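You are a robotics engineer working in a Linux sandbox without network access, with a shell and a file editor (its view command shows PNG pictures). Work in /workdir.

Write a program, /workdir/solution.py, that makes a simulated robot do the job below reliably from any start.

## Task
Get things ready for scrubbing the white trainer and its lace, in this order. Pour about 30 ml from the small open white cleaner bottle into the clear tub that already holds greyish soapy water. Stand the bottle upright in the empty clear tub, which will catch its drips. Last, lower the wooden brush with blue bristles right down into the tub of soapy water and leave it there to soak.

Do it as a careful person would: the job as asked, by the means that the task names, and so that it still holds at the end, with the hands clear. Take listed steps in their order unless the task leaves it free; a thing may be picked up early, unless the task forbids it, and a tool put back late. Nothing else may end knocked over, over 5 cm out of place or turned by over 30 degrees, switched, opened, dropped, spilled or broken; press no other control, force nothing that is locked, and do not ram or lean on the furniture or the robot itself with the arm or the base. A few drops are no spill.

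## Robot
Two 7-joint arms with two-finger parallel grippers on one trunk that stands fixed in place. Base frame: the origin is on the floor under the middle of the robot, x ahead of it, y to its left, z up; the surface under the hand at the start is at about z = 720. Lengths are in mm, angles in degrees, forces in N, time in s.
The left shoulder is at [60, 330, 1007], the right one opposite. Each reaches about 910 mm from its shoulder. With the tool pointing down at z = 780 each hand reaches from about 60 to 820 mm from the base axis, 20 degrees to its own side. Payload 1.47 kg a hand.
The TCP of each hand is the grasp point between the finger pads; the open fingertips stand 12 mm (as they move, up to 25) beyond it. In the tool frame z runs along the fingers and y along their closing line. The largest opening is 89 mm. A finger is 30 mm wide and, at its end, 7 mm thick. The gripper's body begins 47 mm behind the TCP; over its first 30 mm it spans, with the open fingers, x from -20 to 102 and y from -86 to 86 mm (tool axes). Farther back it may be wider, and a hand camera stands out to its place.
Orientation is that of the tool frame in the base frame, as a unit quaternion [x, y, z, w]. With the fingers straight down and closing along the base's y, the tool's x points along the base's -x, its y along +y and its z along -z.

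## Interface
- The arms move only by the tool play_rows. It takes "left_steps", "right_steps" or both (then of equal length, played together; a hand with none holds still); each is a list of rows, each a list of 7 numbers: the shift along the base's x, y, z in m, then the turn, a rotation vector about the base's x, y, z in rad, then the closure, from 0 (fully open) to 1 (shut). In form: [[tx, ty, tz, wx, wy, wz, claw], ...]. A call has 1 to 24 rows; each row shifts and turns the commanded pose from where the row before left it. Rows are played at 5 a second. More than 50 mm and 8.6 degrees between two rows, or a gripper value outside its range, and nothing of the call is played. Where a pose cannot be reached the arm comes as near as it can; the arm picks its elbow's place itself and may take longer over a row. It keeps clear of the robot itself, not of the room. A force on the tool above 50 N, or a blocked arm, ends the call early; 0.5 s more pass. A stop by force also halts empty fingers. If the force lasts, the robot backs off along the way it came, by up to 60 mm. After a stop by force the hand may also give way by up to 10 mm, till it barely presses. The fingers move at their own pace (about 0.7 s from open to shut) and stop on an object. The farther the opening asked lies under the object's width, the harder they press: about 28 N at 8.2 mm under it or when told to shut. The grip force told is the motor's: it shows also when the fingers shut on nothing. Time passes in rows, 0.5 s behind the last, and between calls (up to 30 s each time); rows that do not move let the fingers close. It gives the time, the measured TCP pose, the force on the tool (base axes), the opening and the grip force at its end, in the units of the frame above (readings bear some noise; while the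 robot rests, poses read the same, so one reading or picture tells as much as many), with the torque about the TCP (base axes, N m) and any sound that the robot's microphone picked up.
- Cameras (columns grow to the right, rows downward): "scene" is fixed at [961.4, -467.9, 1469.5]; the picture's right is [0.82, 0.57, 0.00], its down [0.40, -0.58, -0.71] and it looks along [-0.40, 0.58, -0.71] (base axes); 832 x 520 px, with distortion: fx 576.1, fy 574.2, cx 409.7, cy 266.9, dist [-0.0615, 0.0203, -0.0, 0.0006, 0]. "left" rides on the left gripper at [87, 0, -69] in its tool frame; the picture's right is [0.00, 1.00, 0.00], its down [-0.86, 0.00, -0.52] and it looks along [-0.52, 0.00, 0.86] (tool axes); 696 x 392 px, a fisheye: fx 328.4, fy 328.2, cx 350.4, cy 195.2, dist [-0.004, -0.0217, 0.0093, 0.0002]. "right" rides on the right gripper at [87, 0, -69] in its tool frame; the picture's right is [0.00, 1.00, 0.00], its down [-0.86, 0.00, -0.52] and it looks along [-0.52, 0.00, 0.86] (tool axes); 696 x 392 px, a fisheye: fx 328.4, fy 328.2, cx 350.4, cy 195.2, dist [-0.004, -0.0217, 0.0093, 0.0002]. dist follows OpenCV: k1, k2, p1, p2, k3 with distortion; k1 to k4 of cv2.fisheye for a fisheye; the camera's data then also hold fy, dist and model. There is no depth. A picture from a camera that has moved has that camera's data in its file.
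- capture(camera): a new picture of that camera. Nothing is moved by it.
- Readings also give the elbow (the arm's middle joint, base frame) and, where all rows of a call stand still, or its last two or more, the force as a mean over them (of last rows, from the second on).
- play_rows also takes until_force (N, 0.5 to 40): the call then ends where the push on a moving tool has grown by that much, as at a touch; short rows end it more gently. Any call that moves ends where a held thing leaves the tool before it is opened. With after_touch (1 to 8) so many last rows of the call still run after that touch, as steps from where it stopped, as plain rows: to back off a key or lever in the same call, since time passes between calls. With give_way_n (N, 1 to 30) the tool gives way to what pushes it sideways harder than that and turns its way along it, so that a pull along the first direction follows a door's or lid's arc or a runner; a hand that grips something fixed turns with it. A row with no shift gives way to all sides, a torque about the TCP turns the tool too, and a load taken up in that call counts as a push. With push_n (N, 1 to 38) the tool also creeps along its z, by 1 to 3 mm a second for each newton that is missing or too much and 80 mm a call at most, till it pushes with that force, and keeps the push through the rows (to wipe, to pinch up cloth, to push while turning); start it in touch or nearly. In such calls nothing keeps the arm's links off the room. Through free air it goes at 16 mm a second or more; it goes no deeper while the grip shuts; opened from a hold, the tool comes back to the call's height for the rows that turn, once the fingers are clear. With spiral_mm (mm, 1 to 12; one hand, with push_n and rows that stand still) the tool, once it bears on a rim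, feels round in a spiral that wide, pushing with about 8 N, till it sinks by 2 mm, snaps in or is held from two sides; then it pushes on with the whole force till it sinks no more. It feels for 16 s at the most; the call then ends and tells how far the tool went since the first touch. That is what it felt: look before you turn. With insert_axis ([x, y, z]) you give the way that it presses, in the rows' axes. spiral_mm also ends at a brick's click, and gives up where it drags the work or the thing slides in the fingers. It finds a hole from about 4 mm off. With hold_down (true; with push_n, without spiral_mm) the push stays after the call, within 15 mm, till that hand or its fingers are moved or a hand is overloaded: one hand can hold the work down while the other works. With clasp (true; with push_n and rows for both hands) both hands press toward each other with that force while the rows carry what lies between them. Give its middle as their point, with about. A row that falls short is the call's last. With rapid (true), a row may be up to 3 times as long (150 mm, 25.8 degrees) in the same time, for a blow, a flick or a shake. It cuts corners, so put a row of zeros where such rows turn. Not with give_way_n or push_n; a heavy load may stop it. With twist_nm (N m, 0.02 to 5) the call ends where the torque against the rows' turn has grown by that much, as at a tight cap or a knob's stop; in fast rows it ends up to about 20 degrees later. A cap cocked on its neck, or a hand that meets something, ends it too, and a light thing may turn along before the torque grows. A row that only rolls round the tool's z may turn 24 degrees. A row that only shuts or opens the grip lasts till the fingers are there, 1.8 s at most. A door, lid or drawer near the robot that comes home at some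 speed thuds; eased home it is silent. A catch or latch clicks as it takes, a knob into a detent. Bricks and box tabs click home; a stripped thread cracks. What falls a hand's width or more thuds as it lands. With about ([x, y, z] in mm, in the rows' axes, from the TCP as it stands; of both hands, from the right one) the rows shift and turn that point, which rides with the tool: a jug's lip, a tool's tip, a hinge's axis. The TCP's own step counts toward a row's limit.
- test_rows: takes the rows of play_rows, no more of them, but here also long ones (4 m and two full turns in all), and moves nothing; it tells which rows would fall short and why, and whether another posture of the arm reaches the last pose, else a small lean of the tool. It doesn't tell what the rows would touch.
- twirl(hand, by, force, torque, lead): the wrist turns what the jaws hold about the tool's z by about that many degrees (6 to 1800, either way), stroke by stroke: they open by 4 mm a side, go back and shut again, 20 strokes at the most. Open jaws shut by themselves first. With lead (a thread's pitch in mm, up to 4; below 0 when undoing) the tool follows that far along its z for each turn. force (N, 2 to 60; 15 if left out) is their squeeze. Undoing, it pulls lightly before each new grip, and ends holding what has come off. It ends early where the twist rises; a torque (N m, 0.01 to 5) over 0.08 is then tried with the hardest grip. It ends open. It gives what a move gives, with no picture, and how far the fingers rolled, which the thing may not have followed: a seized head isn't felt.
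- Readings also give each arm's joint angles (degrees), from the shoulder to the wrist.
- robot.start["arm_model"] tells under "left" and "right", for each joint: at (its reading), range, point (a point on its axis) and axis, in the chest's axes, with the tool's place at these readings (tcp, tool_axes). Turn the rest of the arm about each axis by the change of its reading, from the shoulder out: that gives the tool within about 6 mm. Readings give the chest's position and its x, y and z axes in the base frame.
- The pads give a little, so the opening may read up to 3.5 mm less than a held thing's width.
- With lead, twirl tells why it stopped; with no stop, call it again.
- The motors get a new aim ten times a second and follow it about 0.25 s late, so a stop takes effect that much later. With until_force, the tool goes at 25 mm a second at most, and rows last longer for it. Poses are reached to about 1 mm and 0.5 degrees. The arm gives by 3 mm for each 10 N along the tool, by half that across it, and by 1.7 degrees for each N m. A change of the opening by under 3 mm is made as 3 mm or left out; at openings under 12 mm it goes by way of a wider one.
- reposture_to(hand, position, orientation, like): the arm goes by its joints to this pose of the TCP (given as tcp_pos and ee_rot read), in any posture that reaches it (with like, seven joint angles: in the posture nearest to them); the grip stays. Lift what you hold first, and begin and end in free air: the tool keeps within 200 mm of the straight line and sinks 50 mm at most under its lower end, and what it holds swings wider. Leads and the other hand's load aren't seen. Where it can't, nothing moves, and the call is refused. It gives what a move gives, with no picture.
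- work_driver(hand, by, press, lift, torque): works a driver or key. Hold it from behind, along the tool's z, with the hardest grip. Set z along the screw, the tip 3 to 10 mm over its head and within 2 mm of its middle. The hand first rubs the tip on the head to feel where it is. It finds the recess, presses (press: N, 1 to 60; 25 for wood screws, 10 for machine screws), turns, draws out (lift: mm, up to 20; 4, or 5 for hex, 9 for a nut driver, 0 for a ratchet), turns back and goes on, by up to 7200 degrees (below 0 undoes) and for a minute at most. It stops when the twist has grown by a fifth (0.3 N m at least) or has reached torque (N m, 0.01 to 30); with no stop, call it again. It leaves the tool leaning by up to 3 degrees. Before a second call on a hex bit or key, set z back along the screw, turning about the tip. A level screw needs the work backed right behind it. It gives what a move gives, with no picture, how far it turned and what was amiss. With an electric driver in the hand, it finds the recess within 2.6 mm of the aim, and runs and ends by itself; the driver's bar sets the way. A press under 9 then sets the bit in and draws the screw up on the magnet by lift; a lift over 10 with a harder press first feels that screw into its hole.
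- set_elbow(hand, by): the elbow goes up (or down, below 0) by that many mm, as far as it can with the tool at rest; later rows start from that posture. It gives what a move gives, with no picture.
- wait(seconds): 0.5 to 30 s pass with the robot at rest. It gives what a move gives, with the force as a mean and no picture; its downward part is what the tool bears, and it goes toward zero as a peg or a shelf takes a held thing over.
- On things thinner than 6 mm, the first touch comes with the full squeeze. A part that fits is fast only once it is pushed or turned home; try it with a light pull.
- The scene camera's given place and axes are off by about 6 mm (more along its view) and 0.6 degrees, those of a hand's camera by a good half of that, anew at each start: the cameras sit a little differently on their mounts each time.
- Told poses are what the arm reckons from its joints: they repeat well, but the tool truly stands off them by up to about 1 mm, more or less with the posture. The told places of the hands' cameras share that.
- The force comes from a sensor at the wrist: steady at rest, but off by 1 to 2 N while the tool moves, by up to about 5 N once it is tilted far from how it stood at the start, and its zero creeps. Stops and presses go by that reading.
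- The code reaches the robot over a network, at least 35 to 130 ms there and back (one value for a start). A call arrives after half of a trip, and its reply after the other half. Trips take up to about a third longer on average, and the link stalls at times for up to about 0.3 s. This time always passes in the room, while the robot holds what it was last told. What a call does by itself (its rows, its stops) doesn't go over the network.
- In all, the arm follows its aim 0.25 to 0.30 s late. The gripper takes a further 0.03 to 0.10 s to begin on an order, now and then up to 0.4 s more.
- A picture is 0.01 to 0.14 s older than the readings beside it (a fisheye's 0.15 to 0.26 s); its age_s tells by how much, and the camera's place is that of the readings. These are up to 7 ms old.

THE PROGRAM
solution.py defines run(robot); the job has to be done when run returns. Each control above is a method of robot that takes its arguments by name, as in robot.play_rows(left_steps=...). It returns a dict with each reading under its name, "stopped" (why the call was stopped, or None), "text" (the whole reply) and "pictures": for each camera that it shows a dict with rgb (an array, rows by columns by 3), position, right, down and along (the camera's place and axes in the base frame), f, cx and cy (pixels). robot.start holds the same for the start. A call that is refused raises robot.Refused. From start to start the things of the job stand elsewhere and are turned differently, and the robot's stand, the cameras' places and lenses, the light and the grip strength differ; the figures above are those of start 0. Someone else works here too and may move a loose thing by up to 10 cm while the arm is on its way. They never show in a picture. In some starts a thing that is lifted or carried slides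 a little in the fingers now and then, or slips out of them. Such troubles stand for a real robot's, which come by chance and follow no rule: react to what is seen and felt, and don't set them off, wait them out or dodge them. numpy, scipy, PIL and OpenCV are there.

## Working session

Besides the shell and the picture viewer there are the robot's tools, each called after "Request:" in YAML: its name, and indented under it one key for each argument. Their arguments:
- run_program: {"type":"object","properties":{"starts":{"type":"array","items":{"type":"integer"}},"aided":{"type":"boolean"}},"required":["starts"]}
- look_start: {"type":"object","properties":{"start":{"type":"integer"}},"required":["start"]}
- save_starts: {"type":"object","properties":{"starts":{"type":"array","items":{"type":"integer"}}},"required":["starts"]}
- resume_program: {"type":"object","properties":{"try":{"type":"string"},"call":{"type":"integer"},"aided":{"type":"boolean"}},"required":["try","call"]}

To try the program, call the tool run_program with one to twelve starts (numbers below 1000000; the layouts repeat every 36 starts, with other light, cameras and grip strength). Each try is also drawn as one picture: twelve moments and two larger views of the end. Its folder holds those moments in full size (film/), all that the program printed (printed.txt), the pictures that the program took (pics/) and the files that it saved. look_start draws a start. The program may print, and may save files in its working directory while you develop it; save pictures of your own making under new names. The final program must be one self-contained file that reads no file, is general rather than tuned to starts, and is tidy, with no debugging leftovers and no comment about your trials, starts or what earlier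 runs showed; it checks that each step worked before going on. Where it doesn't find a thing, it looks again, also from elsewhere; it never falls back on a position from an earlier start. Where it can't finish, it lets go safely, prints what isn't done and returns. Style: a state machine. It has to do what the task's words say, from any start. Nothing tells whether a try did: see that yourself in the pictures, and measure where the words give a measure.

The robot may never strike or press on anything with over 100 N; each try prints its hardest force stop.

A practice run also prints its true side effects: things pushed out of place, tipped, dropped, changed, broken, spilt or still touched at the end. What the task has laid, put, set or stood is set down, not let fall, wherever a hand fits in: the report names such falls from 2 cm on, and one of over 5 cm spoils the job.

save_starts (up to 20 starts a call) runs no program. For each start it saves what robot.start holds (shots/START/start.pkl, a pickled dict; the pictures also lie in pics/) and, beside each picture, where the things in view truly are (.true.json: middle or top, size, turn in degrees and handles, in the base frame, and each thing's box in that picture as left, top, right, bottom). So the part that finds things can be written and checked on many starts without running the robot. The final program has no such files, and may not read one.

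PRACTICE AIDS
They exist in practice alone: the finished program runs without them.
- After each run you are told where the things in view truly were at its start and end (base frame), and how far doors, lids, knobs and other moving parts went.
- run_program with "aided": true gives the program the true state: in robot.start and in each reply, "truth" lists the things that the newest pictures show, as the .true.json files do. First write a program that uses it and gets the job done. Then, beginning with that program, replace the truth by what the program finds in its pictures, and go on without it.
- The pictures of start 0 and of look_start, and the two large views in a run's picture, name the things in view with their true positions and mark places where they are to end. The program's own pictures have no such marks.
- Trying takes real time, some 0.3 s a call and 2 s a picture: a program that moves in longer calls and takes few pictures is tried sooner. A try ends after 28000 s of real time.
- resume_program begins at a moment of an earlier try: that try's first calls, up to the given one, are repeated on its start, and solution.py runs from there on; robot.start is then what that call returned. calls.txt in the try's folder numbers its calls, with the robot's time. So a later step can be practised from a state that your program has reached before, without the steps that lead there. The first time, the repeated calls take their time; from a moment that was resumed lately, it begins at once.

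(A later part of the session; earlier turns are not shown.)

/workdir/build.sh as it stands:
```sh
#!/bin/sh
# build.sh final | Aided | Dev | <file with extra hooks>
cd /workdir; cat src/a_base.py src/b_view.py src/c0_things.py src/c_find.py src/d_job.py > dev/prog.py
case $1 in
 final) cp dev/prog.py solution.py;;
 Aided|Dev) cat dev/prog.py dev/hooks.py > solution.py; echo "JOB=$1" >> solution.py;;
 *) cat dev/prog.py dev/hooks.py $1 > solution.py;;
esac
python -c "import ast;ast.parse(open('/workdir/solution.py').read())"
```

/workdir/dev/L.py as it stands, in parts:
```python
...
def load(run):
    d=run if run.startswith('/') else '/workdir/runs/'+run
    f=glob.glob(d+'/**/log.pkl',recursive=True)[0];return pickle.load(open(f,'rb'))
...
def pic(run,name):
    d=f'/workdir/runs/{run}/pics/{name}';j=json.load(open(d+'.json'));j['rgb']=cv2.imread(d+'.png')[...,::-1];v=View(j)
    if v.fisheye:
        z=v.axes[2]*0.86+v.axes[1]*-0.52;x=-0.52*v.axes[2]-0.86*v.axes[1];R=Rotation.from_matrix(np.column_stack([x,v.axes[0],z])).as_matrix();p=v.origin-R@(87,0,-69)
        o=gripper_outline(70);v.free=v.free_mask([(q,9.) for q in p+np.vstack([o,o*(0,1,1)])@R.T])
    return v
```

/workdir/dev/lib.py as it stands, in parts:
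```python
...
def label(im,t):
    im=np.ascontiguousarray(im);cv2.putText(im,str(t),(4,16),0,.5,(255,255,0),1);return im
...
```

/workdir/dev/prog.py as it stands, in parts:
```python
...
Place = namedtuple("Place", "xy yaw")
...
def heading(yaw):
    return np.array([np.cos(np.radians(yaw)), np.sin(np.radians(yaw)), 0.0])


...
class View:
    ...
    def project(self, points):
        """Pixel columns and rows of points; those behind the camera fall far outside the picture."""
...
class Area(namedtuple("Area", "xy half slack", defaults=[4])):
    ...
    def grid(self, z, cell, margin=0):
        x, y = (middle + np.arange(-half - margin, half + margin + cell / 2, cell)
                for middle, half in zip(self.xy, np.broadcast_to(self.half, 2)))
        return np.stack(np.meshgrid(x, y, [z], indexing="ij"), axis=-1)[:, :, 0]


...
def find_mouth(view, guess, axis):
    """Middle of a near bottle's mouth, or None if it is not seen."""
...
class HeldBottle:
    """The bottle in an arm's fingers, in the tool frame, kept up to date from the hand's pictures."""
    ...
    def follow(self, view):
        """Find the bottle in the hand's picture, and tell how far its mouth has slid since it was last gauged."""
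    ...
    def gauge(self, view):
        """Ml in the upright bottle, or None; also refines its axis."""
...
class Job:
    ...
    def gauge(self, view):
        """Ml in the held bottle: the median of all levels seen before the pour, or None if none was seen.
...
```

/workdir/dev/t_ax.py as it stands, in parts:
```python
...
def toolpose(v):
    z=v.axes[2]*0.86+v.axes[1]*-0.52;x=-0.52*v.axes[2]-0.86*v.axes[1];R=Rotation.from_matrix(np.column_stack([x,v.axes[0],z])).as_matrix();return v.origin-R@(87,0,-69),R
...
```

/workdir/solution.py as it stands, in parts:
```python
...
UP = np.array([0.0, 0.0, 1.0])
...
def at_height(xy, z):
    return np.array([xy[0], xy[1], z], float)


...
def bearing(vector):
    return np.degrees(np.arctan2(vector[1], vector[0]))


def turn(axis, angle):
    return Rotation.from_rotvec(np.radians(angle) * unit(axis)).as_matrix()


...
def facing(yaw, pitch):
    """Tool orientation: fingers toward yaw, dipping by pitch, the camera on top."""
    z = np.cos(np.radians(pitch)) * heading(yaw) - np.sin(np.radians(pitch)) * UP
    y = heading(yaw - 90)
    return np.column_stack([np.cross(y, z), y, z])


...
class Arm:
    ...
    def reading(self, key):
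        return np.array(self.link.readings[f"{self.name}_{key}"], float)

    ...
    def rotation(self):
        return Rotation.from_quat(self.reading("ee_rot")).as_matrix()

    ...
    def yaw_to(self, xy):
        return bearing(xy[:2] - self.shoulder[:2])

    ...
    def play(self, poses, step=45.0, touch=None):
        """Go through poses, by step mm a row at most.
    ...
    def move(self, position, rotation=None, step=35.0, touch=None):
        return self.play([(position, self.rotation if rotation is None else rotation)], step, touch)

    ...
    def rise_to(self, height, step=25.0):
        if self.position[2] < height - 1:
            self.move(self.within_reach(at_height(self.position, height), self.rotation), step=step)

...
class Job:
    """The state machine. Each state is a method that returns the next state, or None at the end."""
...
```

```bash
cd /workdir && sed -n 30,80p runs/033_start1076/calls.txt | cut -c1-120; cat dev/hooks.py | head -60; cat dev/x7.py
```

```text
30 45.5 s capture
31 45.6 s capture
32 48.1 s play_rows
33 49.2 s wait
34 49.2 s capture
35 52.7 s play_rows
36 53.7 s wait
37 53.8 s capture
38 57.3 s play_rows
39 58.3 s wait
40 58.4 s capture
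41 58.5 s capture
42 60.9 s play_rows
43 65.2 s play_rows
44 66.2 s wait
45 66.3 s capture
46 66.4 s capture
47 70.7 s play_rows
48 71.6 s play_rows
49 72.7 s wait
50 72.8 s capture
51 72.8 s capture
52 75.0 s play_rows
53 79.3 s play_rows
54 80.3 s wait
55 80.3 s capture
56 80.5 s capture
57 85.0 s play_rows
58 86.2 s play_rows
59 87.2 s wait
60 87.3 s capture
61 87.4 s capture
62 89.2 s play_rows
63 90.3 s wait
64 90.3 s capture
65 90.4 s capture
66 93.2 s play_rows
67 97.4 s play_rows
68 98.4 s wait
69 98.5 s capture
70 98.6 s capture
71 104.1 s play_rows
72 110.6 s wait
73 116.0 s play_rows
74 116.9 s play_rows
75 117.9 s play_rows
76 119.1 s wait
77 119.2 s capture
78 119.2 s capture
79 121.2 s play_rows
80 122.3 s wait


# ======== development hooks (not part of the final program)
import pickle, sys, traceback
BOT,WET,DRY,BRU='white cleaner bottle','right plastic tub','left plastic tub','blue scrubbing brush'
class Spy:
    def __init__(s,robot):
        s.r=robot;s.start=robot.start;s.Refused=robot.Refused;s.truth={};s.log=[];s.moves=[];s.last=robot.start;s.note(robot.start)
    def note(s,r):
        for t in r.get('truth') or []: s.truth[t['name']]=t
    def __getattr__(s,n):
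        def f(**k):
            r=getattr(s.r,n)(**k);s.note(r)
            if n!='capture':
                s.last=r;s.moves.append((n,[x.name for x in traceback.extract_stack()[-6:-2]],{a:b for a,b in r.items() if a not in('pictures','truth','arm_model')}))
            return r
        return f
def tplace(t,off=0): return Place(np.array(t['centre'][:2]),t['yaw']+off)
class Dev(Job):
    def view(s,camera):
        spy=s.link.robot
        spheres=s.load_spheres()
        for arm in s.arms:
            l,g=arm.spheres();spheres+=g if arm.name==camera else l+g
        pic=spy.capture(camera=camera)['pictures'][camera];v=View(pic,spheres,s.scene_error if camera=='scene' else 0)
        hb=s.held_bottle
        spy.log.append(dict(cam=camera,stack=[x.name for x in traceback.extract_stack()[-6:-1]],pic={a:b for a,b in pic.items() if a!='rgb'},
            png=cv2.imencode('.png',np.ascontiguousarray(pic['rgb'][...,::-1]),[16,1])[1],free=np.packbits(v.free>0),truth=dict(spy.truth),call=len(spy.moves)+len(spy.log)+1,
            read={a:b for a,b in spy.last.items() if a not in('pictures','truth','arm_model','text')},arm=s.arm.name,err=s.scene_error,
            held=hb and (hb.mouth.copy(),hb.axis.copy()),belief=(s.bottle,s.brush and tuple(s.brush),s.wet_tub and tuple(s.wet_tub),s.dry_tub and tuple(s.dry_tub))))
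        return v
    def bring_bottle_to(s,xy):
        t,c=Job.bring_bottle_to(s,xy);s.doses.append((s.last_tilt and round(float(s.last_tilt),1),round(float(c),1)));return t,c
def run(robot):
    spy=Spy(robot);j=JOB(spy);j.doses=[]
    try: j.run()
    finally:
        print([round(float(x),1) for x in j.full_readings],j.doses)
        pickle.dump((spy.log,spy.moves,j.doses),open('log.pkl','wb'))
def run(robot):
    j=Job(robot);j.survey();a=j.arm=j.arms[0];j.park(j.arms[1]);a.open_to(72);out=[]
    j.locate_bottle(j.look_over(j.bottle,70,j.TRAVEL_HEIGHT,32))
    for pitch,short,h in((35,8,72),(28,10,76),(22,8,80),(17,6,84),(24,2,72),(42,8,74),(48,10,72),(54,6,78)):
        yaw=a.yaw_to(j.bottle);R=facing(yaw,pitch);p=at_height(j.bottle,TABLE+h)-short*heading(yaw)
        if not a.reaches(p,R) or min(tub_clearance(t,p+gripper_outline(72)@R.T) for t in(j.wet_tub,j.dry_tub))<5: continue
        a.move(a.within_reach(p+75*UP,R),R)
        if a.move(p,R,step=5,touch=6): a.rise_to(880);continue
        a.open_to(0.0);robot.wait(seconds=.5);pic=robot.capture(camera=a.name)['pictures'][a.name]
        out.append((pic,a.position,a.rotation,j.bottle));a.open_to(72);a.rise_to(880);j.locate_bottle(j.look(a.name))
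    pickle.dump(out,open('piv.pkl','wb'));print(len(out))
```

```bash
cd /workdir/dev && cat L.py | head -40; python t_ax.py 035_start1089 034_left 038_left 042_left 046_left 052_left 062_left 066_left; ls ../runs/033_start1076/pics | grep right.png | tr '\n' ' '; ls ../runs/033_start1076
```

```text
import sys;sys.path.insert(0,'/workdir/dev')
from prog import *
import pickle,glob,os
from lib import label,grid,BOT,WET,DRY,BRU
def tp(t,o=0): return Place(np.array(t['centre'][:2]),t['yaw']+o)
def load(run):
    d=run if run.startswith('/') else '/workdir/runs/'+run
    f=glob.glob(d+'/**/log.pkl',recursive=True)[0];return pickle.load(open(f,'rb'))
def rgb(e): return cv2.imdecode(e['png'],1)[...,::-1]
def mk(e):
    im=rgb(e);v=View(dict(e['pic'],rgb=im),(),e.get('err',0) if e['cam']=='scene' else 0);v.free=np.unpackbits(e['free'])[:im.shape[0]*im.shape[1]].reshape(im.shape[:2]).astype(np.float32);return v
def pose(e,h=None):
    h=h or e['arm'];return np.array(e['read'][h+'_tcp_pos']),Rotation.from_quat(e['read'][h+'_ee_rot']).as_matrix()
def tilt(e): return np.degrees(np.arccos((pose(e)[1]@e['held'][1])[2]))
def masked(e):
    v=mk(e);im=v.rgb.copy();im[v.free==0]*=(1,.6,.6);return im.astype(np.uint8)
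def crop(e,k=2.5,gain=1.3):
    v=mk(e);p,R=pose(e);u=v.project(p+R@e['held'][0])
    c=cv2.getRectSubPix(v.rgb,(110,110),tuple(u));c=cv2.resize(c,None,fx=k,fy=k,interpolation=cv2.INTER_CUBIC)
    return label(np.clip(c*gain,0,255).astype(np.uint8),f'{tilt(e):.1f}')
def tilt(e): return np.degrees(np.arccos(np.clip((pose(e)[1]@e['held'][1])[2],-1,1)))
def crop(e,k=2.5,gain=1.2):
    v=mk(e);c=cv2.resize(v.rgb[220:350,280:410],None,fx=k,fy=k,interpolation=cv2.INTER_CUBIC)
    return label(np.clip(c*gain,0,255).astype(np.uint8),f'{tilt(e):.1f}/{e["truth"][BOT]["tilt"]}')

def to_base(place, local, z):
    xy = place.xy + np.asarray(local, float) @ turn(UP, place.yaw)[:2, :2].T
    return np.concatenate([xy, np.broadcast_to(z, xy.shape[:-1])[..., None]], axis=-1)



import json
def pic(run,name):
    d=f'/workdir/runs/{run}/pics/{name}';j=json.load(open(d+'.json'));j['rgb']=cv2.imread(d+'.png')[...,::-1];v=View(j)
    if v.fisheye:
        z=v.axes[2]*0.86+v.axes[1]*-0.52;x=-0.52*v.axes[2]-0.86*v.axes[1];R=Rotation.from_matrix(np.column_stack([x,v.axes[0],z])).as_matrix();p=v.origin-R@(87,0,-69)
        o=gripper_outline(70);v.free=v.free_mask([(q,9.) for q in p+np.vstack([o,o*(0,1,1)])@R.T])
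    return v
038_left hand pitch 35.0 believed 35.4 [ 37.8   0.2 -18.7] 61.44777970921766
042_left hand pitch 35.4 believed 34.5 [ 38.2   0.1 -18.1] 61.23968147129722
046_left hand pitch 34.4 believed 34.5 [ 38.1   0.1 -17.8] 60.554303942002775
052_left hand pitch 25.3 believed 31.5 [ 39.5  -0.5 -15.4] ('slide', np.float64(2.9))
062_left hand pitch 31.9 believed 34.8 [ 39.7  -0.1 -15.7] None
066_left hand pitch 34.7 believed 33.8 [ 39.3  -0.  -15.3] 21.237454615987478
000_right.png 006_right.png 012_right.png 018_right.png 024_right.png 028_right.png 034_right.png 038_right.png 042_right.png 046_right.png 052_right.png 058_right.png 064_right.png 070_right.png 074_right.png 080_right.png 091_right.png 095_right.png 099_right.png 107_right.png 116_right.png 122_right.png 128_right.png 136_right.png 142_right.png 148_right.png 156_right.png 162_right.png 167_right.png 175_right.png 181_right.png 186_right.png 194_right.png 200_right.png 205_right.png 213_right.png 219_right.png 224_right.png 232_right.png 238_right.png 243_right.png 251_right.png 257_right.png 262_right.png 270_right.png 276_right.png 281_right.png 289_right.png 295_right.png 300_right.png 308_right.png 314_right.png 319_right.png 327_right.png 333_right.png 338_right.png 346_right.png 352_right.png 357_right.png 365_right.png 371_right.png 376_right.png 384_right.png 390_right.png 395_right.png 402_right.png 408_right.png 413_right.png 420_right.png 426_right.png 431_right.png 438_right.png 444_right.png 449_right.png 456_right.png 462_right.png 467_right.png calls.txt
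film
film.png
pics
printed.txt
solution.py
```

View /workdir/view/a.png

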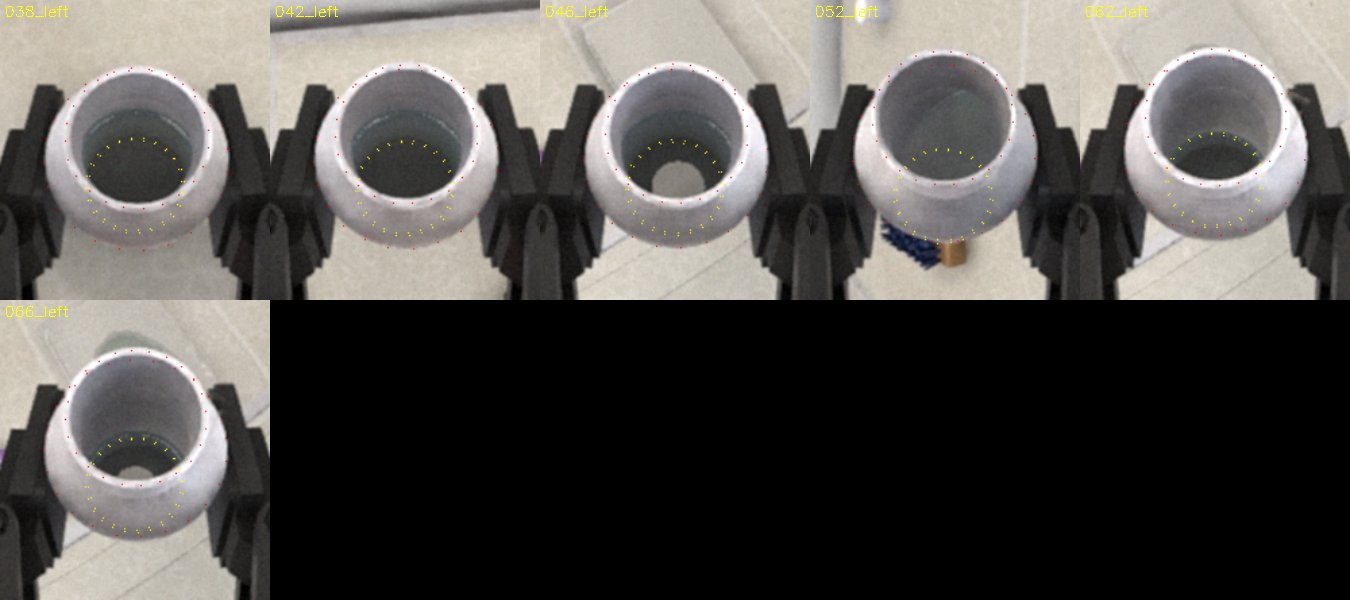

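```bash
cd /workdir/dev && cat t_pa.py; python - <<'E'
from L import *
ims=[]
for run,c,names in (('035_start1089',(529,5),['066_left','070_left','074_left','082_left','087_left','107_left']),('035_start1076',(526,-233),None),('035_start1112',(526,-233),None)):
    if names is None:
        fs=sorted(os.path.basename(f)[:-4] for f in glob.glob(f'/workdir/runs/{run}/pics/*right.png'));names=[f for f in fs if 58<int(f[:3])<112][:6]
    for n in names:
        v=pic(run,n);xs,ys=np.meshgrid(np.arange(-80,80,.7),np.arange(-80,80,.7))
        P=np.stack([c[0]-ys,c[1]-xs,np.full(xs.shape,738.)],-1);u=v.project(P.reshape(-1,3)).reshape(*xs.shape,2).astype(np.float32)
        im=cv2.remap(v.rgb,u[...,0],u[...,1],cv2.INTER_LINEAR);ims.append(label(np.clip(im,0,255).astype(np.uint8),run[-4:]+' '+n))
grid(ims,6,'a')
E
```

```text
from L import *
import re
ims=[]
for d in sorted(sum((glob.glob('/workdir/runs/'+g) for g in sys.argv[1:]),[])):
    run=os.path.basename(d);k=int(run.split('start')[1])%36;T={}
    for f in glob.glob(f'/workdir/shots/{k}/pics/*.true.json'):
        j=json.load(open(f));j=j['things'] if isinstance(j,dict) else j
        for t in j: T[t['name']]=t
    w=tp(T[WET],90);names=[os.path.basename(f)[:-4] for f in sorted(glob.glob(d+'/pics/*.png'))]
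    area=Area(w.xy,80);ins=outline_distance(w,WATER_HALF,area.grid(0,1))<-1;best=[]
    for n in names[20:]:
        v=pic(run,n);c,wt=v.top_view(area,WATER_LEVEL,1,0)
        if (wt[ins]>0).mean()<.8: continue
        L=c.mean(2)[ins];
        if np.mean(L<np.median(L)-.45)>.01 or np.mean((c[...,0]-c[...,2])[ins]>np.median((c[...,0]-c[...,2])[ins])+.15)>.01 or (wt[ins]>0).mean()<.97: continue
        g=cv2.GaussianBlur(c[...,1]-c[...,0],(0,0),1.5);b=np.percentile(g[ins&(wt>0)],35)
        m=(g-b>.035)&ins&(wt>0)&(c.mean(2)>np.median(c.mean(2)[ins])-.4)
        lab,nn=ndimage.label(m)
        if not nn: continue
        m=ndimage.binary_fill_holes(lab==np.bincount(lab[lab>0]).argmax())
        if not 500<m.sum()<4000 or abs(np.argwhere(m).mean(0)-80).max()>25: continue
        im=np.clip((np.exp(c)-10)*1.2,0,255).astype(np.uint8);im[m&~ndimage.binary_erosion(m)]=(255,0,0)
        best.append((wt[ins].mean(),int(m.sum()),im,n))
    said=re.findall(r'about (\d+)',open(d+'/printed.txt').read())
    best.sort(key=lambda b:b[1]);print(run,said,[b[1] for b in best][::max(1,len(best)//6)]);best=best[len(best)//2:]
    if best: ims.append(label(cv2.resize(best[0][2],None,fx=1.4,fy=1.4),run[-4:]+' %d'%best[0][1]))
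grid(ims,6,'a')
```

View /workdir/view/a.png

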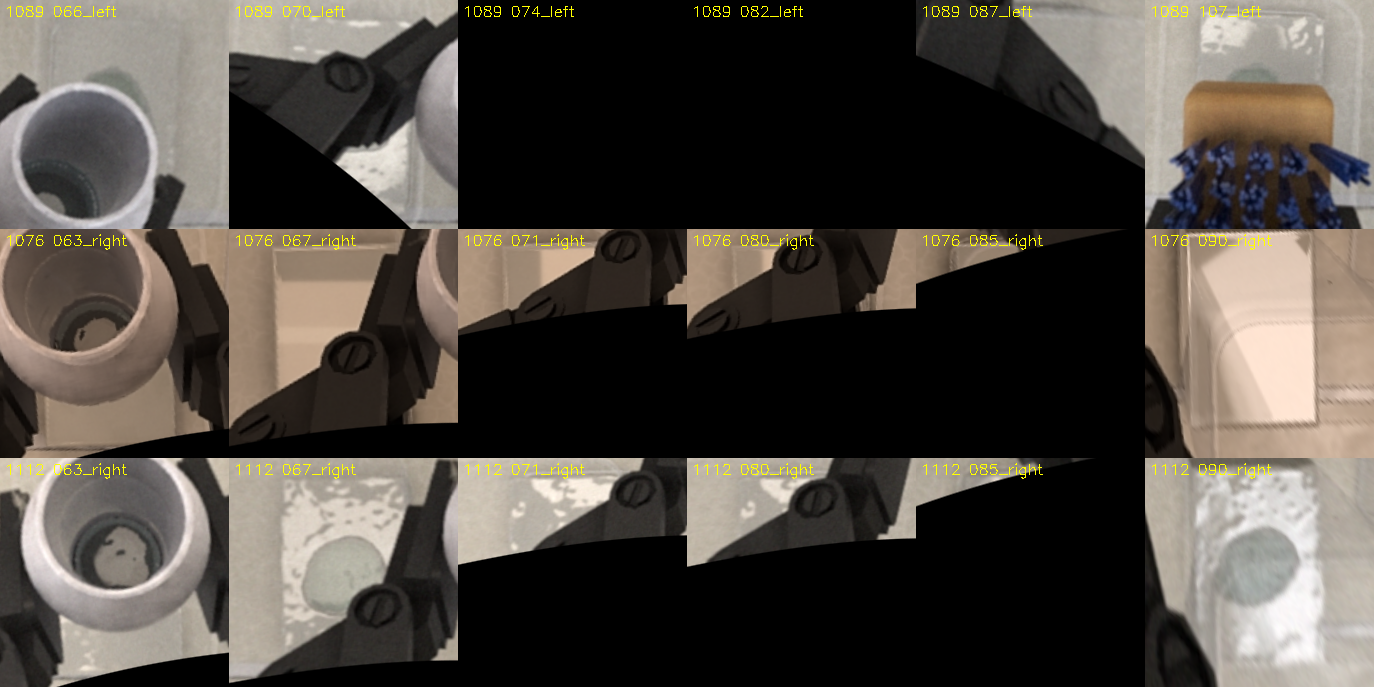

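```bash
cd /workdir/dev && python - <<'E'
from L import *
ims=[]
for run,c in (('035_start1089',(529,5)),('035_start1090',(526,71)),('035_start1082',(580,10))):
    fs=sorted(os.path.basename(f)[:-4] for f in glob.glob(f'/workdir/runs/{run}/pics/*scene.png'));names=[f for f in fs if 62<int(f[:3])<112][:7]
    for n in names:
        v=pic(run,n);xs,ys=np.meshgrid(np.arange(-80,80,.8),np.arange(-80,80,.8))
        P=np.stack([c[0]-ys,c[1]-xs,np.full(xs.shape,738.)],-1);u=v.project(P.reshape(-1,3)).reshape(*xs.shape,2).astype(np.float32)
        im=cv2.remap(v.rgb,u[...,0],u[...,1],cv2.INTER_CUBIC);ims.append(label(np.clip((im-90)*2,0,255).astype(np.uint8),run[-4:]+' '+n))
grid(ims,7,'a')
E
```

```text
(no output)
```

View /workdir/view/a.png

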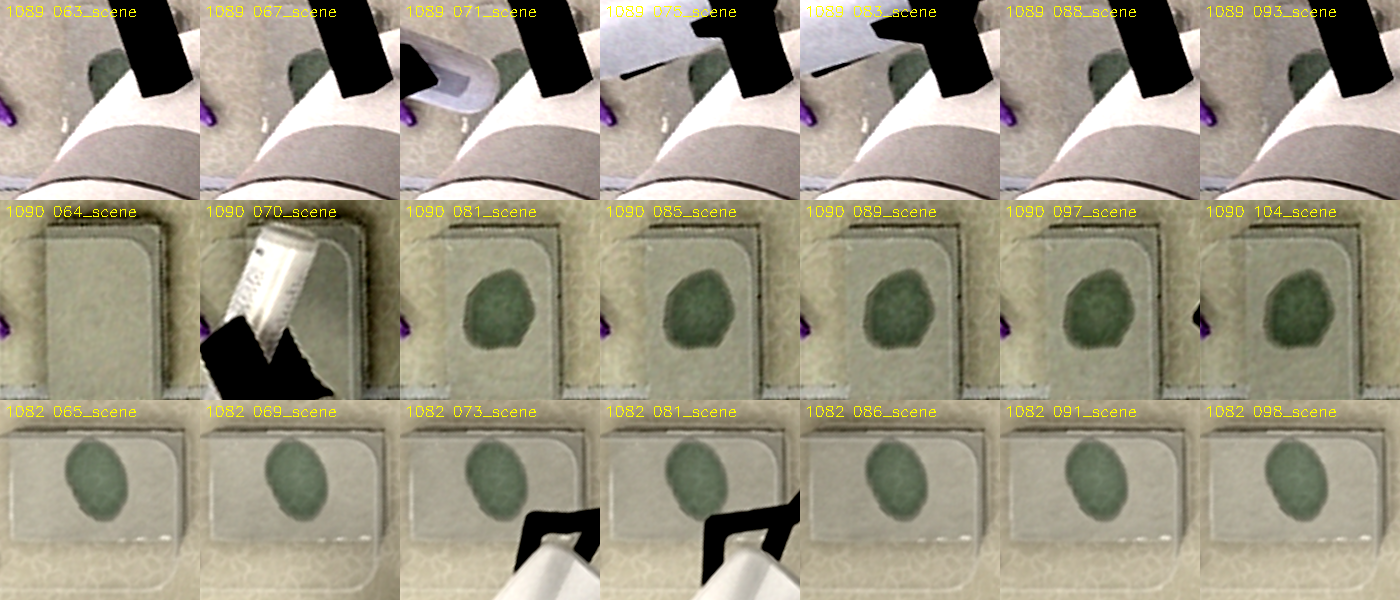

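```bash
cd /workdir && cat src/a_base.py
```

```text
"""Pour 30 ml of cleaner into the soapy tub, stand the bottle in the empty tub, put the brush in to soak.

Lengths are in mm and angles in degrees, in the robot's base frame.
"""
import functools
import itertools
from collections import Counter, namedtuple

import cv2
import numpy as np
from scipy import ndimage, optimize
from scipy.spatial.transform import Rotation

UP = np.array([0.0, 0.0, 1.0])
TABLE = 720.0

BOTTLE_HEIGHT = 114.0
BOTTLE_RADIUS = 20.0
MOUTH_RADIUS = 11.4
NECK_RADIUS = 10.8
NECK_LENGTH = 16.0
SHOULDER_DEPTH = 26.0
INNER_RADIUS = 18.8
INNER_HEIGHT = 112.0
BOTTLE_GRIP_HEIGHT = 72.0
BRUSH_HALF = np.array([52.0, 22.0])
BRUSH_HEIGHT = 34.0
TUB_HALF = np.array([81.0, 56.0])
TUB_FLOOR = TABLE + 4
TUB_RIM = TABLE + 62
WATER_HALF = np.array([67.0, 42.0])
WATER_LEVEL = TABLE + 16

DOSE_ML = 30.0
FULL_OPENING = 89.0
WRIST_REACH = 642.0
NEAREST_REACH = 470.0

# A thing on the table: its middle (x, y) and the heading of its long side.
Place = namedtuple("Place", "xy yaw")


class Trouble(Exception):
    """A step did not work out."""


# ---------------------------------------------------------------- geometry

def unit(vector):
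    return np.asarray(vector, float) / np.linalg.norm(vector)


def at_height(xy, z):
    return np.array([xy[0], xy[1], z], float)


def heading(yaw):
    return np.array([np.cos(np.radians(yaw)), np.sin(np.radians(yaw)), 0.0])


def bearing(vector):
    return np.degrees(np.arctan2(vector[1], vector[0]))


def turn(axis, angle):
    return Rotation.from_rotvec(np.radians(angle) * unit(axis)).as_matrix()


def fold(angle):
    """The angle between two lines, within -90 to 90."""
    return (angle + 90) % 180 - 90


def facing(yaw, pitch):
    """Tool orientation: fingers toward yaw, dipping by pitch, the camera on top."""
    z = np.cos(np.radians(pitch)) * heading(yaw) - np.sin(np.radians(pitch)) * UP
    y = heading(yaw - 90)
    return np.column_stack([np.cross(y, z), y, z])


def to_local(place, points):
    """Coordinates of points along and across a placed thing."""
    return (np.asarray(points)[..., :2] - place.xy) @ turn(UP, place.yaw)[:2, :2]


def outline_distance(place, half, points):
    """How far points lie outside (above 0) or inside a placed rectangle."""
    over = np.abs(to_local(place, points)) - half
    return np.linalg.norm(np.maximum(over, 0), axis=-1) + np.minimum(over.max(axis=-1), 0)


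def tub_clearance(tub, points):
    """Least distance of points from a tub's walls."""
    return np.hypot(outline_distance(tub, TUB_HALF - 2, points), np.maximum(points[:, 2] - TUB_RIM, 0)).min()


def ring(centre, axis, radius, count=48):
    first = unit(np.cross(axis, [0.3, 0.5, 0.1]))
    angles = np.linspace(0, 2 * np.pi, count, endpoint=False)[:, None]
    return centre + radius * (np.cos(angles) * first + np.sin(angles) * np.cross(axis, first))


def fingertip_reach(opening):
    return 24 - 12 * max(0.0, (opening - 44) / 45) ** 2


@functools.cache
def gripper_outline(opening):
    """Points on the gripper's edges, in the tool frame."""
    half, tip = opening / 2, fingertip_reach(opening)
    finger = [(15, half, tip), (15, half + 7, tip), (15, half + 13, tip - 35), (15, half + 32, tip - 61),
              (15, 58 + 0.32 * opening, -52)]
    body = [(25, 0, -47), (25, 50, -47), (37, 50, -77), (37, 0, -77)]
    edges = [np.linspace(a, b, 6) for part in (finger, body) for a, b in zip(part, part[1:])]
    points = [np.vstack(edges) * (sx, sy, 1) for sx in (-1, 1) for sy in (-1, 1)]
    plug = list(itertools.product([-57], (-14, 14), (-80, -98, -115)))
    camera = list(itertools.product([104], (-22, 22), (-60, -98)))
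    return np.vstack(points + [plug, camera])


# ---------------------------------------------------------------- arms

class Link:
    """The robot and its latest readings."""

    def __init__(self, robot):
        self.robot = robot
        self.readings = robot.start

    def call(self, control, **arguments):
        try:
            self.readings = getattr(self.robot, control)(**arguments)
        except self.robot.Refused as refusal:
            raise Trouble(f"{control} was refused: {refusal}") from refusal
        return self.readings["stopped"]


class Arm:
    """One arm: its kinematics and its moves."""

    ELBOW_UP = np.array([0.0, 30.0, 0.0, 90.0, 0.0, -10.0, 0.0])

    def __init__(self, link, name):
        self.link, self.name = link, name
        self.side = 1 if name == "left" else -1
        self.closure = 1 - self.opening / FULL_OPENING
        self.held_width = None
        start = link.robot.start
        model, chest, axes = start["arm_model"][name], start["chest position"], np.array(start["chest axes"])
        self.model_angles = np.array(model["at"])
        self.ranges = np.array(model["range"])
        self.joint_points = np.array(model["point"]) @ axes + chest
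        self.joint_axes = np.array([unit(axis) for axis in np.array(model["axis"]) @ axes])
        self.model_position = np.array(model["tcp"]) @ axes + chest
        self.model_rotation = Rotation.from_matrix((np.array(model["tool_axes"]) @ axes).T).as_matrix()
        self.shoulder = self.joint_points[1]

    def reading(self, key):
        return np.array(self.link.readings[f"{self.name}_{key}"], float)

    @property
    def position(self):
        return self.reading("tcp_pos")

    @property
    def rotation(self):
        return Rotation.from_quat(self.reading("ee_rot")).as_matrix()

    @property
    def opening(self):
        return float(self.reading("grip_width"))

    @property
    def is_shut(self):
        return self.opening < 10

    def yaw_to(self, xy):
        return bearing(xy[:2] - self.shoulder[:2])

    def distance_to(self, xy):
        return np.linalg.norm(xy[:2] - self.shoulder[:2])

    def reaches(self, position, rotation):
        """Whether the wrist of this pose lies within the stretched arm's length."""
        flange = position - 247 * rotation[:, 2] - self.shoulder
        along = flange @ rotation[:, 2]
        return np.hypot(along, np.linalg.norm(flange - along * rotation[:, 2]) - 76) <= WRIST_REACH

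    def within_reach(self, position, rotation):
        """The position, drawn in toward the shoulder as far as is needed to reach it."""
        inward = -3 * heading(self.yaw_to(position))
        candidates = (position + count * inward for count in range(100))
        return next((nearer for nearer in candidates if self.reaches(nearer, rotation)), position)

    def forward(self, angles):
        """Tool position and rotation, and each joint's point and axis, at these joint angles."""
        turns = Rotation.from_rotvec(self.joint_axes * np.radians(angles - self.model_angles)[:, None]).as_matrix()
        rotation, shift, points, axes = np.eye(3), np.zeros(3), [], []
        for point, axis, joint_turn in zip(self.joint_points, self.joint_axes, turns):
            points.append(rotation @ point + shift)
            axes.append(rotation @ axis)
            shift = shift + rotation @ (point - joint_turn @ point)
            rotation = rotation @ joint_turn
        return rotation @ self.model_position + shift, rotation @ self.model_rotation, np.array(points), np.array(axes)

    def posture_for(self, position, rotation):
        """Joint angles for a pose, with the elbow up and the arm heading straight for it."""
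        angles = self.ELBOW_UP.copy()
        angles[0] = self.yaw_to(position - 200 * rotation[:, 2])
        for _ in range(100):
            now_position, now_rotation, points, axes = self.forward(angles)
            error = np.r_[position - now_position, 200 * Rotation.from_matrix(rotation @ now_rotation.T).as_rotvec()]
            if np.linalg.norm(error) < 0.2:
                break
            jacobian = np.vstack([np.cross(axes, now_position - points).T, 200 * axes.T])
            damping = (25 + 2 * np.linalg.norm(error)) * np.eye(6)
            step = jacobian.T @ np.linalg.solve(jacobian @ jacobian.T + damping, error)
            step *= min(1.0, 0.3 / np.abs(step).max())
            angles = np.clip(angles + np.degrees(step), self.ranges[:, 0] + 3, self.ranges[:, 1] - 3)
        return angles

    def swing_to(self, position, rotation):
        """Go to a pose high over the table by the joints, into a posture that is good to work from."""
        stopped = self.link.call("reposture_to", hand=self.name, position=np.asarray(position, float).tolist(),
                                 orientation=Rotation.from_matrix(rotation).as_quat().tolist(),
                                 like=self.posture_for(position, rotation).tolist())
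        if stopped:
            raise Trouble(f"the {self.name} arm was stopped: {stopped}")

    def play(self, poses, step=45.0, touch=None):
        """Go through poses, by step mm a row at most.

        With touch (N), stop where the hand meets something, and tell whether it did.
        """
        poses = [(self.position, self.rotation)] + list(poses)
        rows = []
        for (last_position, last_rotation), (position, rotation) in zip(poses, poses[1:]):
            shift = position - last_position
            spin = Rotation.from_matrix(rotation @ last_rotation.T).as_rotvec()
            count = int(np.ceil(max(1, np.linalg.norm(shift) / step, np.degrees(np.linalg.norm(spin)) / 7)))
            rows += [[*(np.r_[shift / 1000, spin] / count).tolist(), float(np.clip(self.closure, 0, 1))]] * count
        options = {"until_force": touch} if touch else {}
        for first in range(0, len(rows), 24):
            stopped = self.link.call("play_rows", **{f"{self.name}_steps": rows[first:first + 24]}, **options)
            if self.held_width and self.opening < self.held_width - 9:
                raise Trouble("the held thing has slipped")
            if stopped and touch and "as was asked" in stopped:
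                return True
            if stopped:
                raise Trouble(f"the {self.name} arm was stopped: {stopped}")
        return False

    def move(self, position, rotation=None, step=35.0, touch=None):
        return self.play([(position, self.rotation if rotation is None else rotation)], step, touch)

    def confirm(self, position, rotation, slack=6.0):
        """Make sure that the hand stands where it was sent."""
        twist = np.degrees(Rotation.from_matrix(rotation @ self.rotation.T).magnitude())
        if np.linalg.norm(position - self.position) > slack or twist > 5:
            raise Trouble(f"the {self.name} hand fell short of its aim")

    def rise_to(self, height, step=25.0):
        if self.position[2] < height - 1:
            self.move(self.within_reach(at_height(self.position, height), self.rotation), step=step)

    def lower_onto(self, position, rotation, leeway):
        """Go down to a pose and a little beyond till the load rests; tell whether it does within leeway above it."""
        touched = (self.move(position + 14 * UP, rotation, step=4, touch=3)
                   or self.move(position - 12 * UP, rotation, step=2, touch=2.5))
        return touched and self.position[2] < position[2] + leeway

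    def open_to(self, opening):
        self.held_width = None
        self.closure = 1 - opening / FULL_OPENING
        self.play([(self.position, self.rotation)] * 6)
        if self.opening < opening - 10:
            raise Trouble("the fingers do not open")

    def shut_on(self, least, most):
        """Shut the fingers and make sure that they hold something of the right width."""
        self.open_to(0.0)
        if not least <= self.opening <= most:
            raise Trouble(f"the fingers shut to {self.opening:.0f} mm")
        self.held_width = self.opening

    def spheres(self):
        """Middles and radii of balls that cover the arm, to tell what it hides in a picture."""
        position, rotation, points, _ = self.forward(self.reading("joint angles"))
        flange = position - 247 * rotation[:, 2]
        chain = [at_height(self.shoulder, TABLE), self.shoulder, points[3], points[5], flange,
                 position - 100 * rotation[:, 2]]
        links = np.vstack([np.linspace(a, b, 9) for a, b in zip(chain, chain[1:])])
        outline = gripper_outline(self.opening)
        gripper = self.position + np.vstack([outline, outline * (0, 1, 1)]) @ self.rotation.T
        return [(point, 65.0) for point in links], [(point, 7.0) for point in gripper]
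```

```bash
cd /workdir && cat > dev/x8.py <<'E'
def run(robot):
    j=Job(robot);a=min(j.arms,key=lambda a:abs(a.opening-39));a.closure=1;print(a.name,a.opening)
    a.rise_to(960);xy=np.array([640.,a.side*560.]);yaw=a.yaw_to(xy)
    a.move(at_height(a.position,960),facing(bearing(a.rotation[:,2]),35))
    a.move(at_height(xy,960),facing(yaw,35))
    a.move(at_height(xy,940),facing(yaw,0))
    s=1 if a.reading('joint angles')[6]<0 else -1
    R=a.rotation;p=a.position
    a.play([(p,R@turn(UP,s*k)) for k in range(0,181,6)])
    robot.wait(seconds=6);print(a.reading('joint angles'),a.position)
    R=a.rotation
    a.play([(p,R@turn(UP,k)) for k in (12,-12,12,-12,0)]);robot.wait(seconds=4)
E
./build.sh dev/x8.py; for r in 1089 1076 1091 1087; do echo $r; awk '{print $1,$2,$4}' runs/035_start$r/calls.txt | awk 'NR>1{d=$2-p; if($3=="wait"&&d>6)print "long wait at",$1} {p=$2}'; done; sed -n 45,56p runs/035_start1076/calls.txt
```

```text
1089
long wait at 48
1076
long wait at 48
1091
long wait at 48
1087
long wait at 48
45 78.8 s capture
46 78.9 s capture
47 86.6 s play_rows
48 93.1 s wait
49 98.5 s play_rows
50 99.3 s play_rows
51 100.4 s play_rows
52 101.5 s wait
53 101.5 s capture
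54 101.6 s capture
55 103.5 s play_rows
56 104.6 s wait
```

Request:
resume_program:
  try: "035_start1089"
  call: 55

```text
start 1089: the program ran to its end; ended at 134 s after 9 calls; force stops 0; side effects: cleaner bottle tipped; spilled 35 ml or g; cleaner bottle is still touched; something was spilt; picture: runs/036_start1089/film.png
truly, at the start (base frame, mm): white cleaner bottle middle [914.0, 247.0, 777.0], turned -131.0 degrees; right plastic tub middle [529.0, 5.0, 751.0], turned 87.0 degrees; left plastic tub middle [598.0, -172.0, 751.0], turned -70.0 degrees; blue scrubbing brush middle [787.0, 160.0, 737.0], turned -172.0 degrees; purple toothbrush middle [574.0, 161.0, 728.0], turned 40.0 degrees; lace loop middle [590.0, 817.0, 813.0]
truly, at the end (base frame, mm): white cleaner bottle middle [651.0, 564.0, 951.0], turned 130.0 degrees; right plastic tub middle [529.0, 5.0, 751.0], turned 87.0 degrees; left plastic tub middle [598.0, -172.0, 751.0], turned -70.0 degrees; blue scrubbing brush middle [787.0, 160.0, 737.0], turned -172.0 degrees; unlaced white trainer middle [680.0, 486.0, 773.0], turned -138.0 degrees; white shoelace middle [555.0, 429.0, 735.0]; lace loop middle [590.0, 817.0, 813.0]; red cloth middle [739.0, 354.0, 733.0], its own corners [[571.0, 359.0, 743.0], [752.0, 344.0, 725.0], [831.0, 437.0, 723.0], [788.0, 363.0, 773.0]], 45% lying open; lace loop middle [877.0, 727.0, 820.0]; lace loop middle [917.0, 703.0, 812.0]; lace loop middle [574.0, 869.0, 817.0]; laced white trainer middle [584.0, 840.0, 777.0], turned -2.0 degrees; right blue trainer middle [903.0, 711.0, 771.0], turned 2.0 degrees; black suede brush middle [630.0, 259.0, 730.0], turned -20.0 degrees; lace loop middle [902.0, 802.0,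 813.0]; open grey carton middle [671.0, 919.0, 807.0], turned -104.0 degrees
truly, parts that move: spray bottle trigger turns from 0 (shut) to 20 (open) degrees: -0 at the start, -0 to -0 on the way, -0 at the end
left 39.6
[-63.3  58.8  50.8 127.3  -7.  -77.6 139.4] [639.5 559.3 941. ]
```

Request:
resume_program:
  try: "035_start1089"
  call: 39

```text
start 1089: the program ran to its end; ended at 100 s after 9 calls; force stops 0; side effects: cleaner bottle tipped; spilled 64 ml or g; cleaner bottle is still touched; something was spilt; picture: runs/037_start1089/film.png
truly, at the start (base frame, mm): white cleaner bottle middle [914.0, 247.0, 777.0], turned -131.0 degrees; right plastic tub middle [529.0, 5.0, 751.0], turned 87.0 degrees; left plastic tub middle [598.0, -172.0, 751.0], turned -70.0 degrees; blue scrubbing brush middle [787.0, 160.0, 737.0], turned -172.0 degrees; purple toothbrush middle [574.0, 161.0, 728.0], turned 40.0 degrees; lace loop middle [590.0, 817.0, 813.0]
truly, at the end (base frame, mm): white cleaner bottle middle [653.0, 566.0, 950.0], turned 134.0 degrees; right plastic tub middle [529.0, 5.0, 751.0], turned 87.0 degrees; left plastic tub middle [598.0, -172.0, 751.0], turned -70.0 degrees; blue scrubbing brush middle [787.0, 160.0, 737.0], turned -172.0 degrees; unlaced white trainer middle [680.0, 486.0, 773.0], turned -138.0 degrees; white shoelace middle [555.0, 429.0, 735.0]; lace loop middle [590.0, 817.0, 813.0]; red cloth middle [739.0, 354.0, 733.0], its own corners [[571.0, 359.0, 743.0], [752.0, 344.0, 725.0], [831.0, 437.0, 723.0], [788.0, 363.0, 773.0]], 45% lying open; lace loop middle [877.0, 727.0, 820.0]; lace loop middle [917.0, 703.0, 812.0]; lace loop middle [574.0, 869.0, 817.0]; laced white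 trainer middle [584.0, 840.0, 777.0], turned -2.0 degrees; right blue trainer middle [903.0, 711.0, 771.0], turned 2.0 degrees; black suede brush middle [630.0, 259.0, 730.0], turned -20.0 degrees; lace loop middle [902.0, 802.0, 813.0]; open grey carton middle [671.0, 919.0, 807.0], turned -104.0 degrees
truly, parts that move: spray bottle trigger turns from 0 (shut) to 20 (open) degrees: -0 at the start, -0 to -0 on the way, -0 at the end
left 40.0
[-62.6  58.1  49.5 127.1  -7.2 -77.5 141.3] [639.7 560.5 939.7]
```

```bash
cd /workdir; cd dev && cat > /tmp/st.py <<'E'
import sys;sys.path.insert(0,'/workdir/dev')
from t_ax import *
run='033_start1076'
v=pic(run,'034_right');p,R=toolpose(v);arm=types.SimpleNamespace(position=p,rotation=R)
m=find_mouth(v,at_height(p+10*heading(bearing(R[:,2])),834),UP);hb=HeldBottle(arm,m);out={'from':(p.tolist(),R.tolist())}
for n in ['038','042','046','052','058','064','070','074','080']:
    v=pic(run,n+'_right');arm.position,arm.rotation=toolpose(v)
    try: c=hb.gauge(v) if hb.tilt<30 else ('slide',round(hb.follow(v),1))
    except Trouble as t: c=t
    print(n,round(hb.pitch,1),np.round(hb.mouth,1),c);out[n]=(hb.mouth.tolist(),hb.axis.tolist(),hb.gauged_mouth.tolist())
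json.dump(out,open('/tmp/st.json','w'))
E
python /tmp/st.py
```

```text
038 35.6 [ 43.4  -3.9 -21.4] 45.13792847126158
042 35.4 [ 43.3  -3.8 -21.4] 45.88208010497349
046 35.7 [ 41.4  -3.6 -23.8] 43.04135004210908
052 35.7 [ 41.5  -2.9 -23.9] ('slide', np.float64(0.7))
058 33.8 [ 42.4  -3.7 -22.9] 44.588440148213635
064 27.8 [ 44.2  -3.1 -17.6] ('slide', np.float64(5.6))
070 24.8 [ 44.6  -3.5 -15.7] the bottle has turned too far in the fingers
074 24.8 [ 44.3  -3.6 -15.3] the bottle has turned too far in the fingers
080 24.8 [ 44.5  -3.  -15.3] the bottle has turned too far in the fingers
```

```bash
cd /workdir && python - <<'E'
import json
s=json.load(open('/tmp/st.json'))
open('dev/x9.py','w').write(f'''
def run(robot):
    j=Job(robot);a=j.arm=j.arms[1];a.closure=1;a.held_width=a.opening
    j.wet_tub=Place(np.array([526.,-233.]),1.);j.dry_tub=Place(np.array([612.,-367.]),-4.);j.bottle=np.array([927.,-175.]);j.brush=Place(np.array([733.,-65.]),-18.)
    j.taken_from=tuple(np.array(x) for x in {s['from']!r})
    hb=j.held_bottle=HeldBottle(a,np.zeros(3));hb.mouth,hb.axis,hb.gauged_mouth=(np.array(x) for x in {s['064']!r})
    j.full_readings=[45.1,45.9,43.0,44.6]
    real=j.survey
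    def first():
        j.survey=real;return j.pour
    first.__name__='first';j.survey=first
    j.run()
''')
E
./build.sh dev/x9.py
```

```text
(no output)
```

Request:
resume_program:
  try: "033_start1076"
  call: 57

```text
start 1076: the program ran to its end; ended at 289 s after 122 calls; force stops 0; side effects: none; picture: runs/038_start1076/film.png
truly, at the start (base frame, mm): white cleaner bottle middle [927.0, -175.0, 777.0], turned 63.0 degrees; right plastic tub middle [526.0, -233.0, 751.0], turned -89.0 degrees; left plastic tub middle [612.0, -367.0, 751.0], turned 86.0 degrees; blue scrubbing brush middle [733.0, -65.0, 737.0], turned -18.0 degrees; purple toothbrush middle [574.0, -38.0, 728.0], turned 40.0 degrees; white shoelace middle [555.0, 230.0, 735.0]
truly, at the end (base frame, mm): white cleaner bottle middle [613.0, -369.0, 781.0], turned 68.0 degrees; right plastic tub middle [526.0, -233.0, 751.0], turned -89.0 degrees; left plastic tub middle [612.0, -367.0, 751.0], turned 86.0 degrees; blue scrubbing brush middle [524.0, -230.0, 741.0], turned 1.0 degrees; lace loop middle [590.0, 617.0, 813.0]; white shoelace middle [555.0, 230.0, 735.0]; unlaced white trainer middle [680.0, 286.0, 773.0], turned -138.0 degrees; laced white trainer middle [584.0, 640.0, 777.0], turned -2.0 degrees; sponge middle [730.0, -530.0, 736.0]
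truly, parts that move: spray bottle trigger turns from 0 (shut) to 20 (open) degrees: -0 at the start, -0 to -0 on the way, -0 at the end
pour: the bottle has turned too far in the fingers
Done: about 30 ml poured, the bottle stands in the empty tub, the brush soaks.
```

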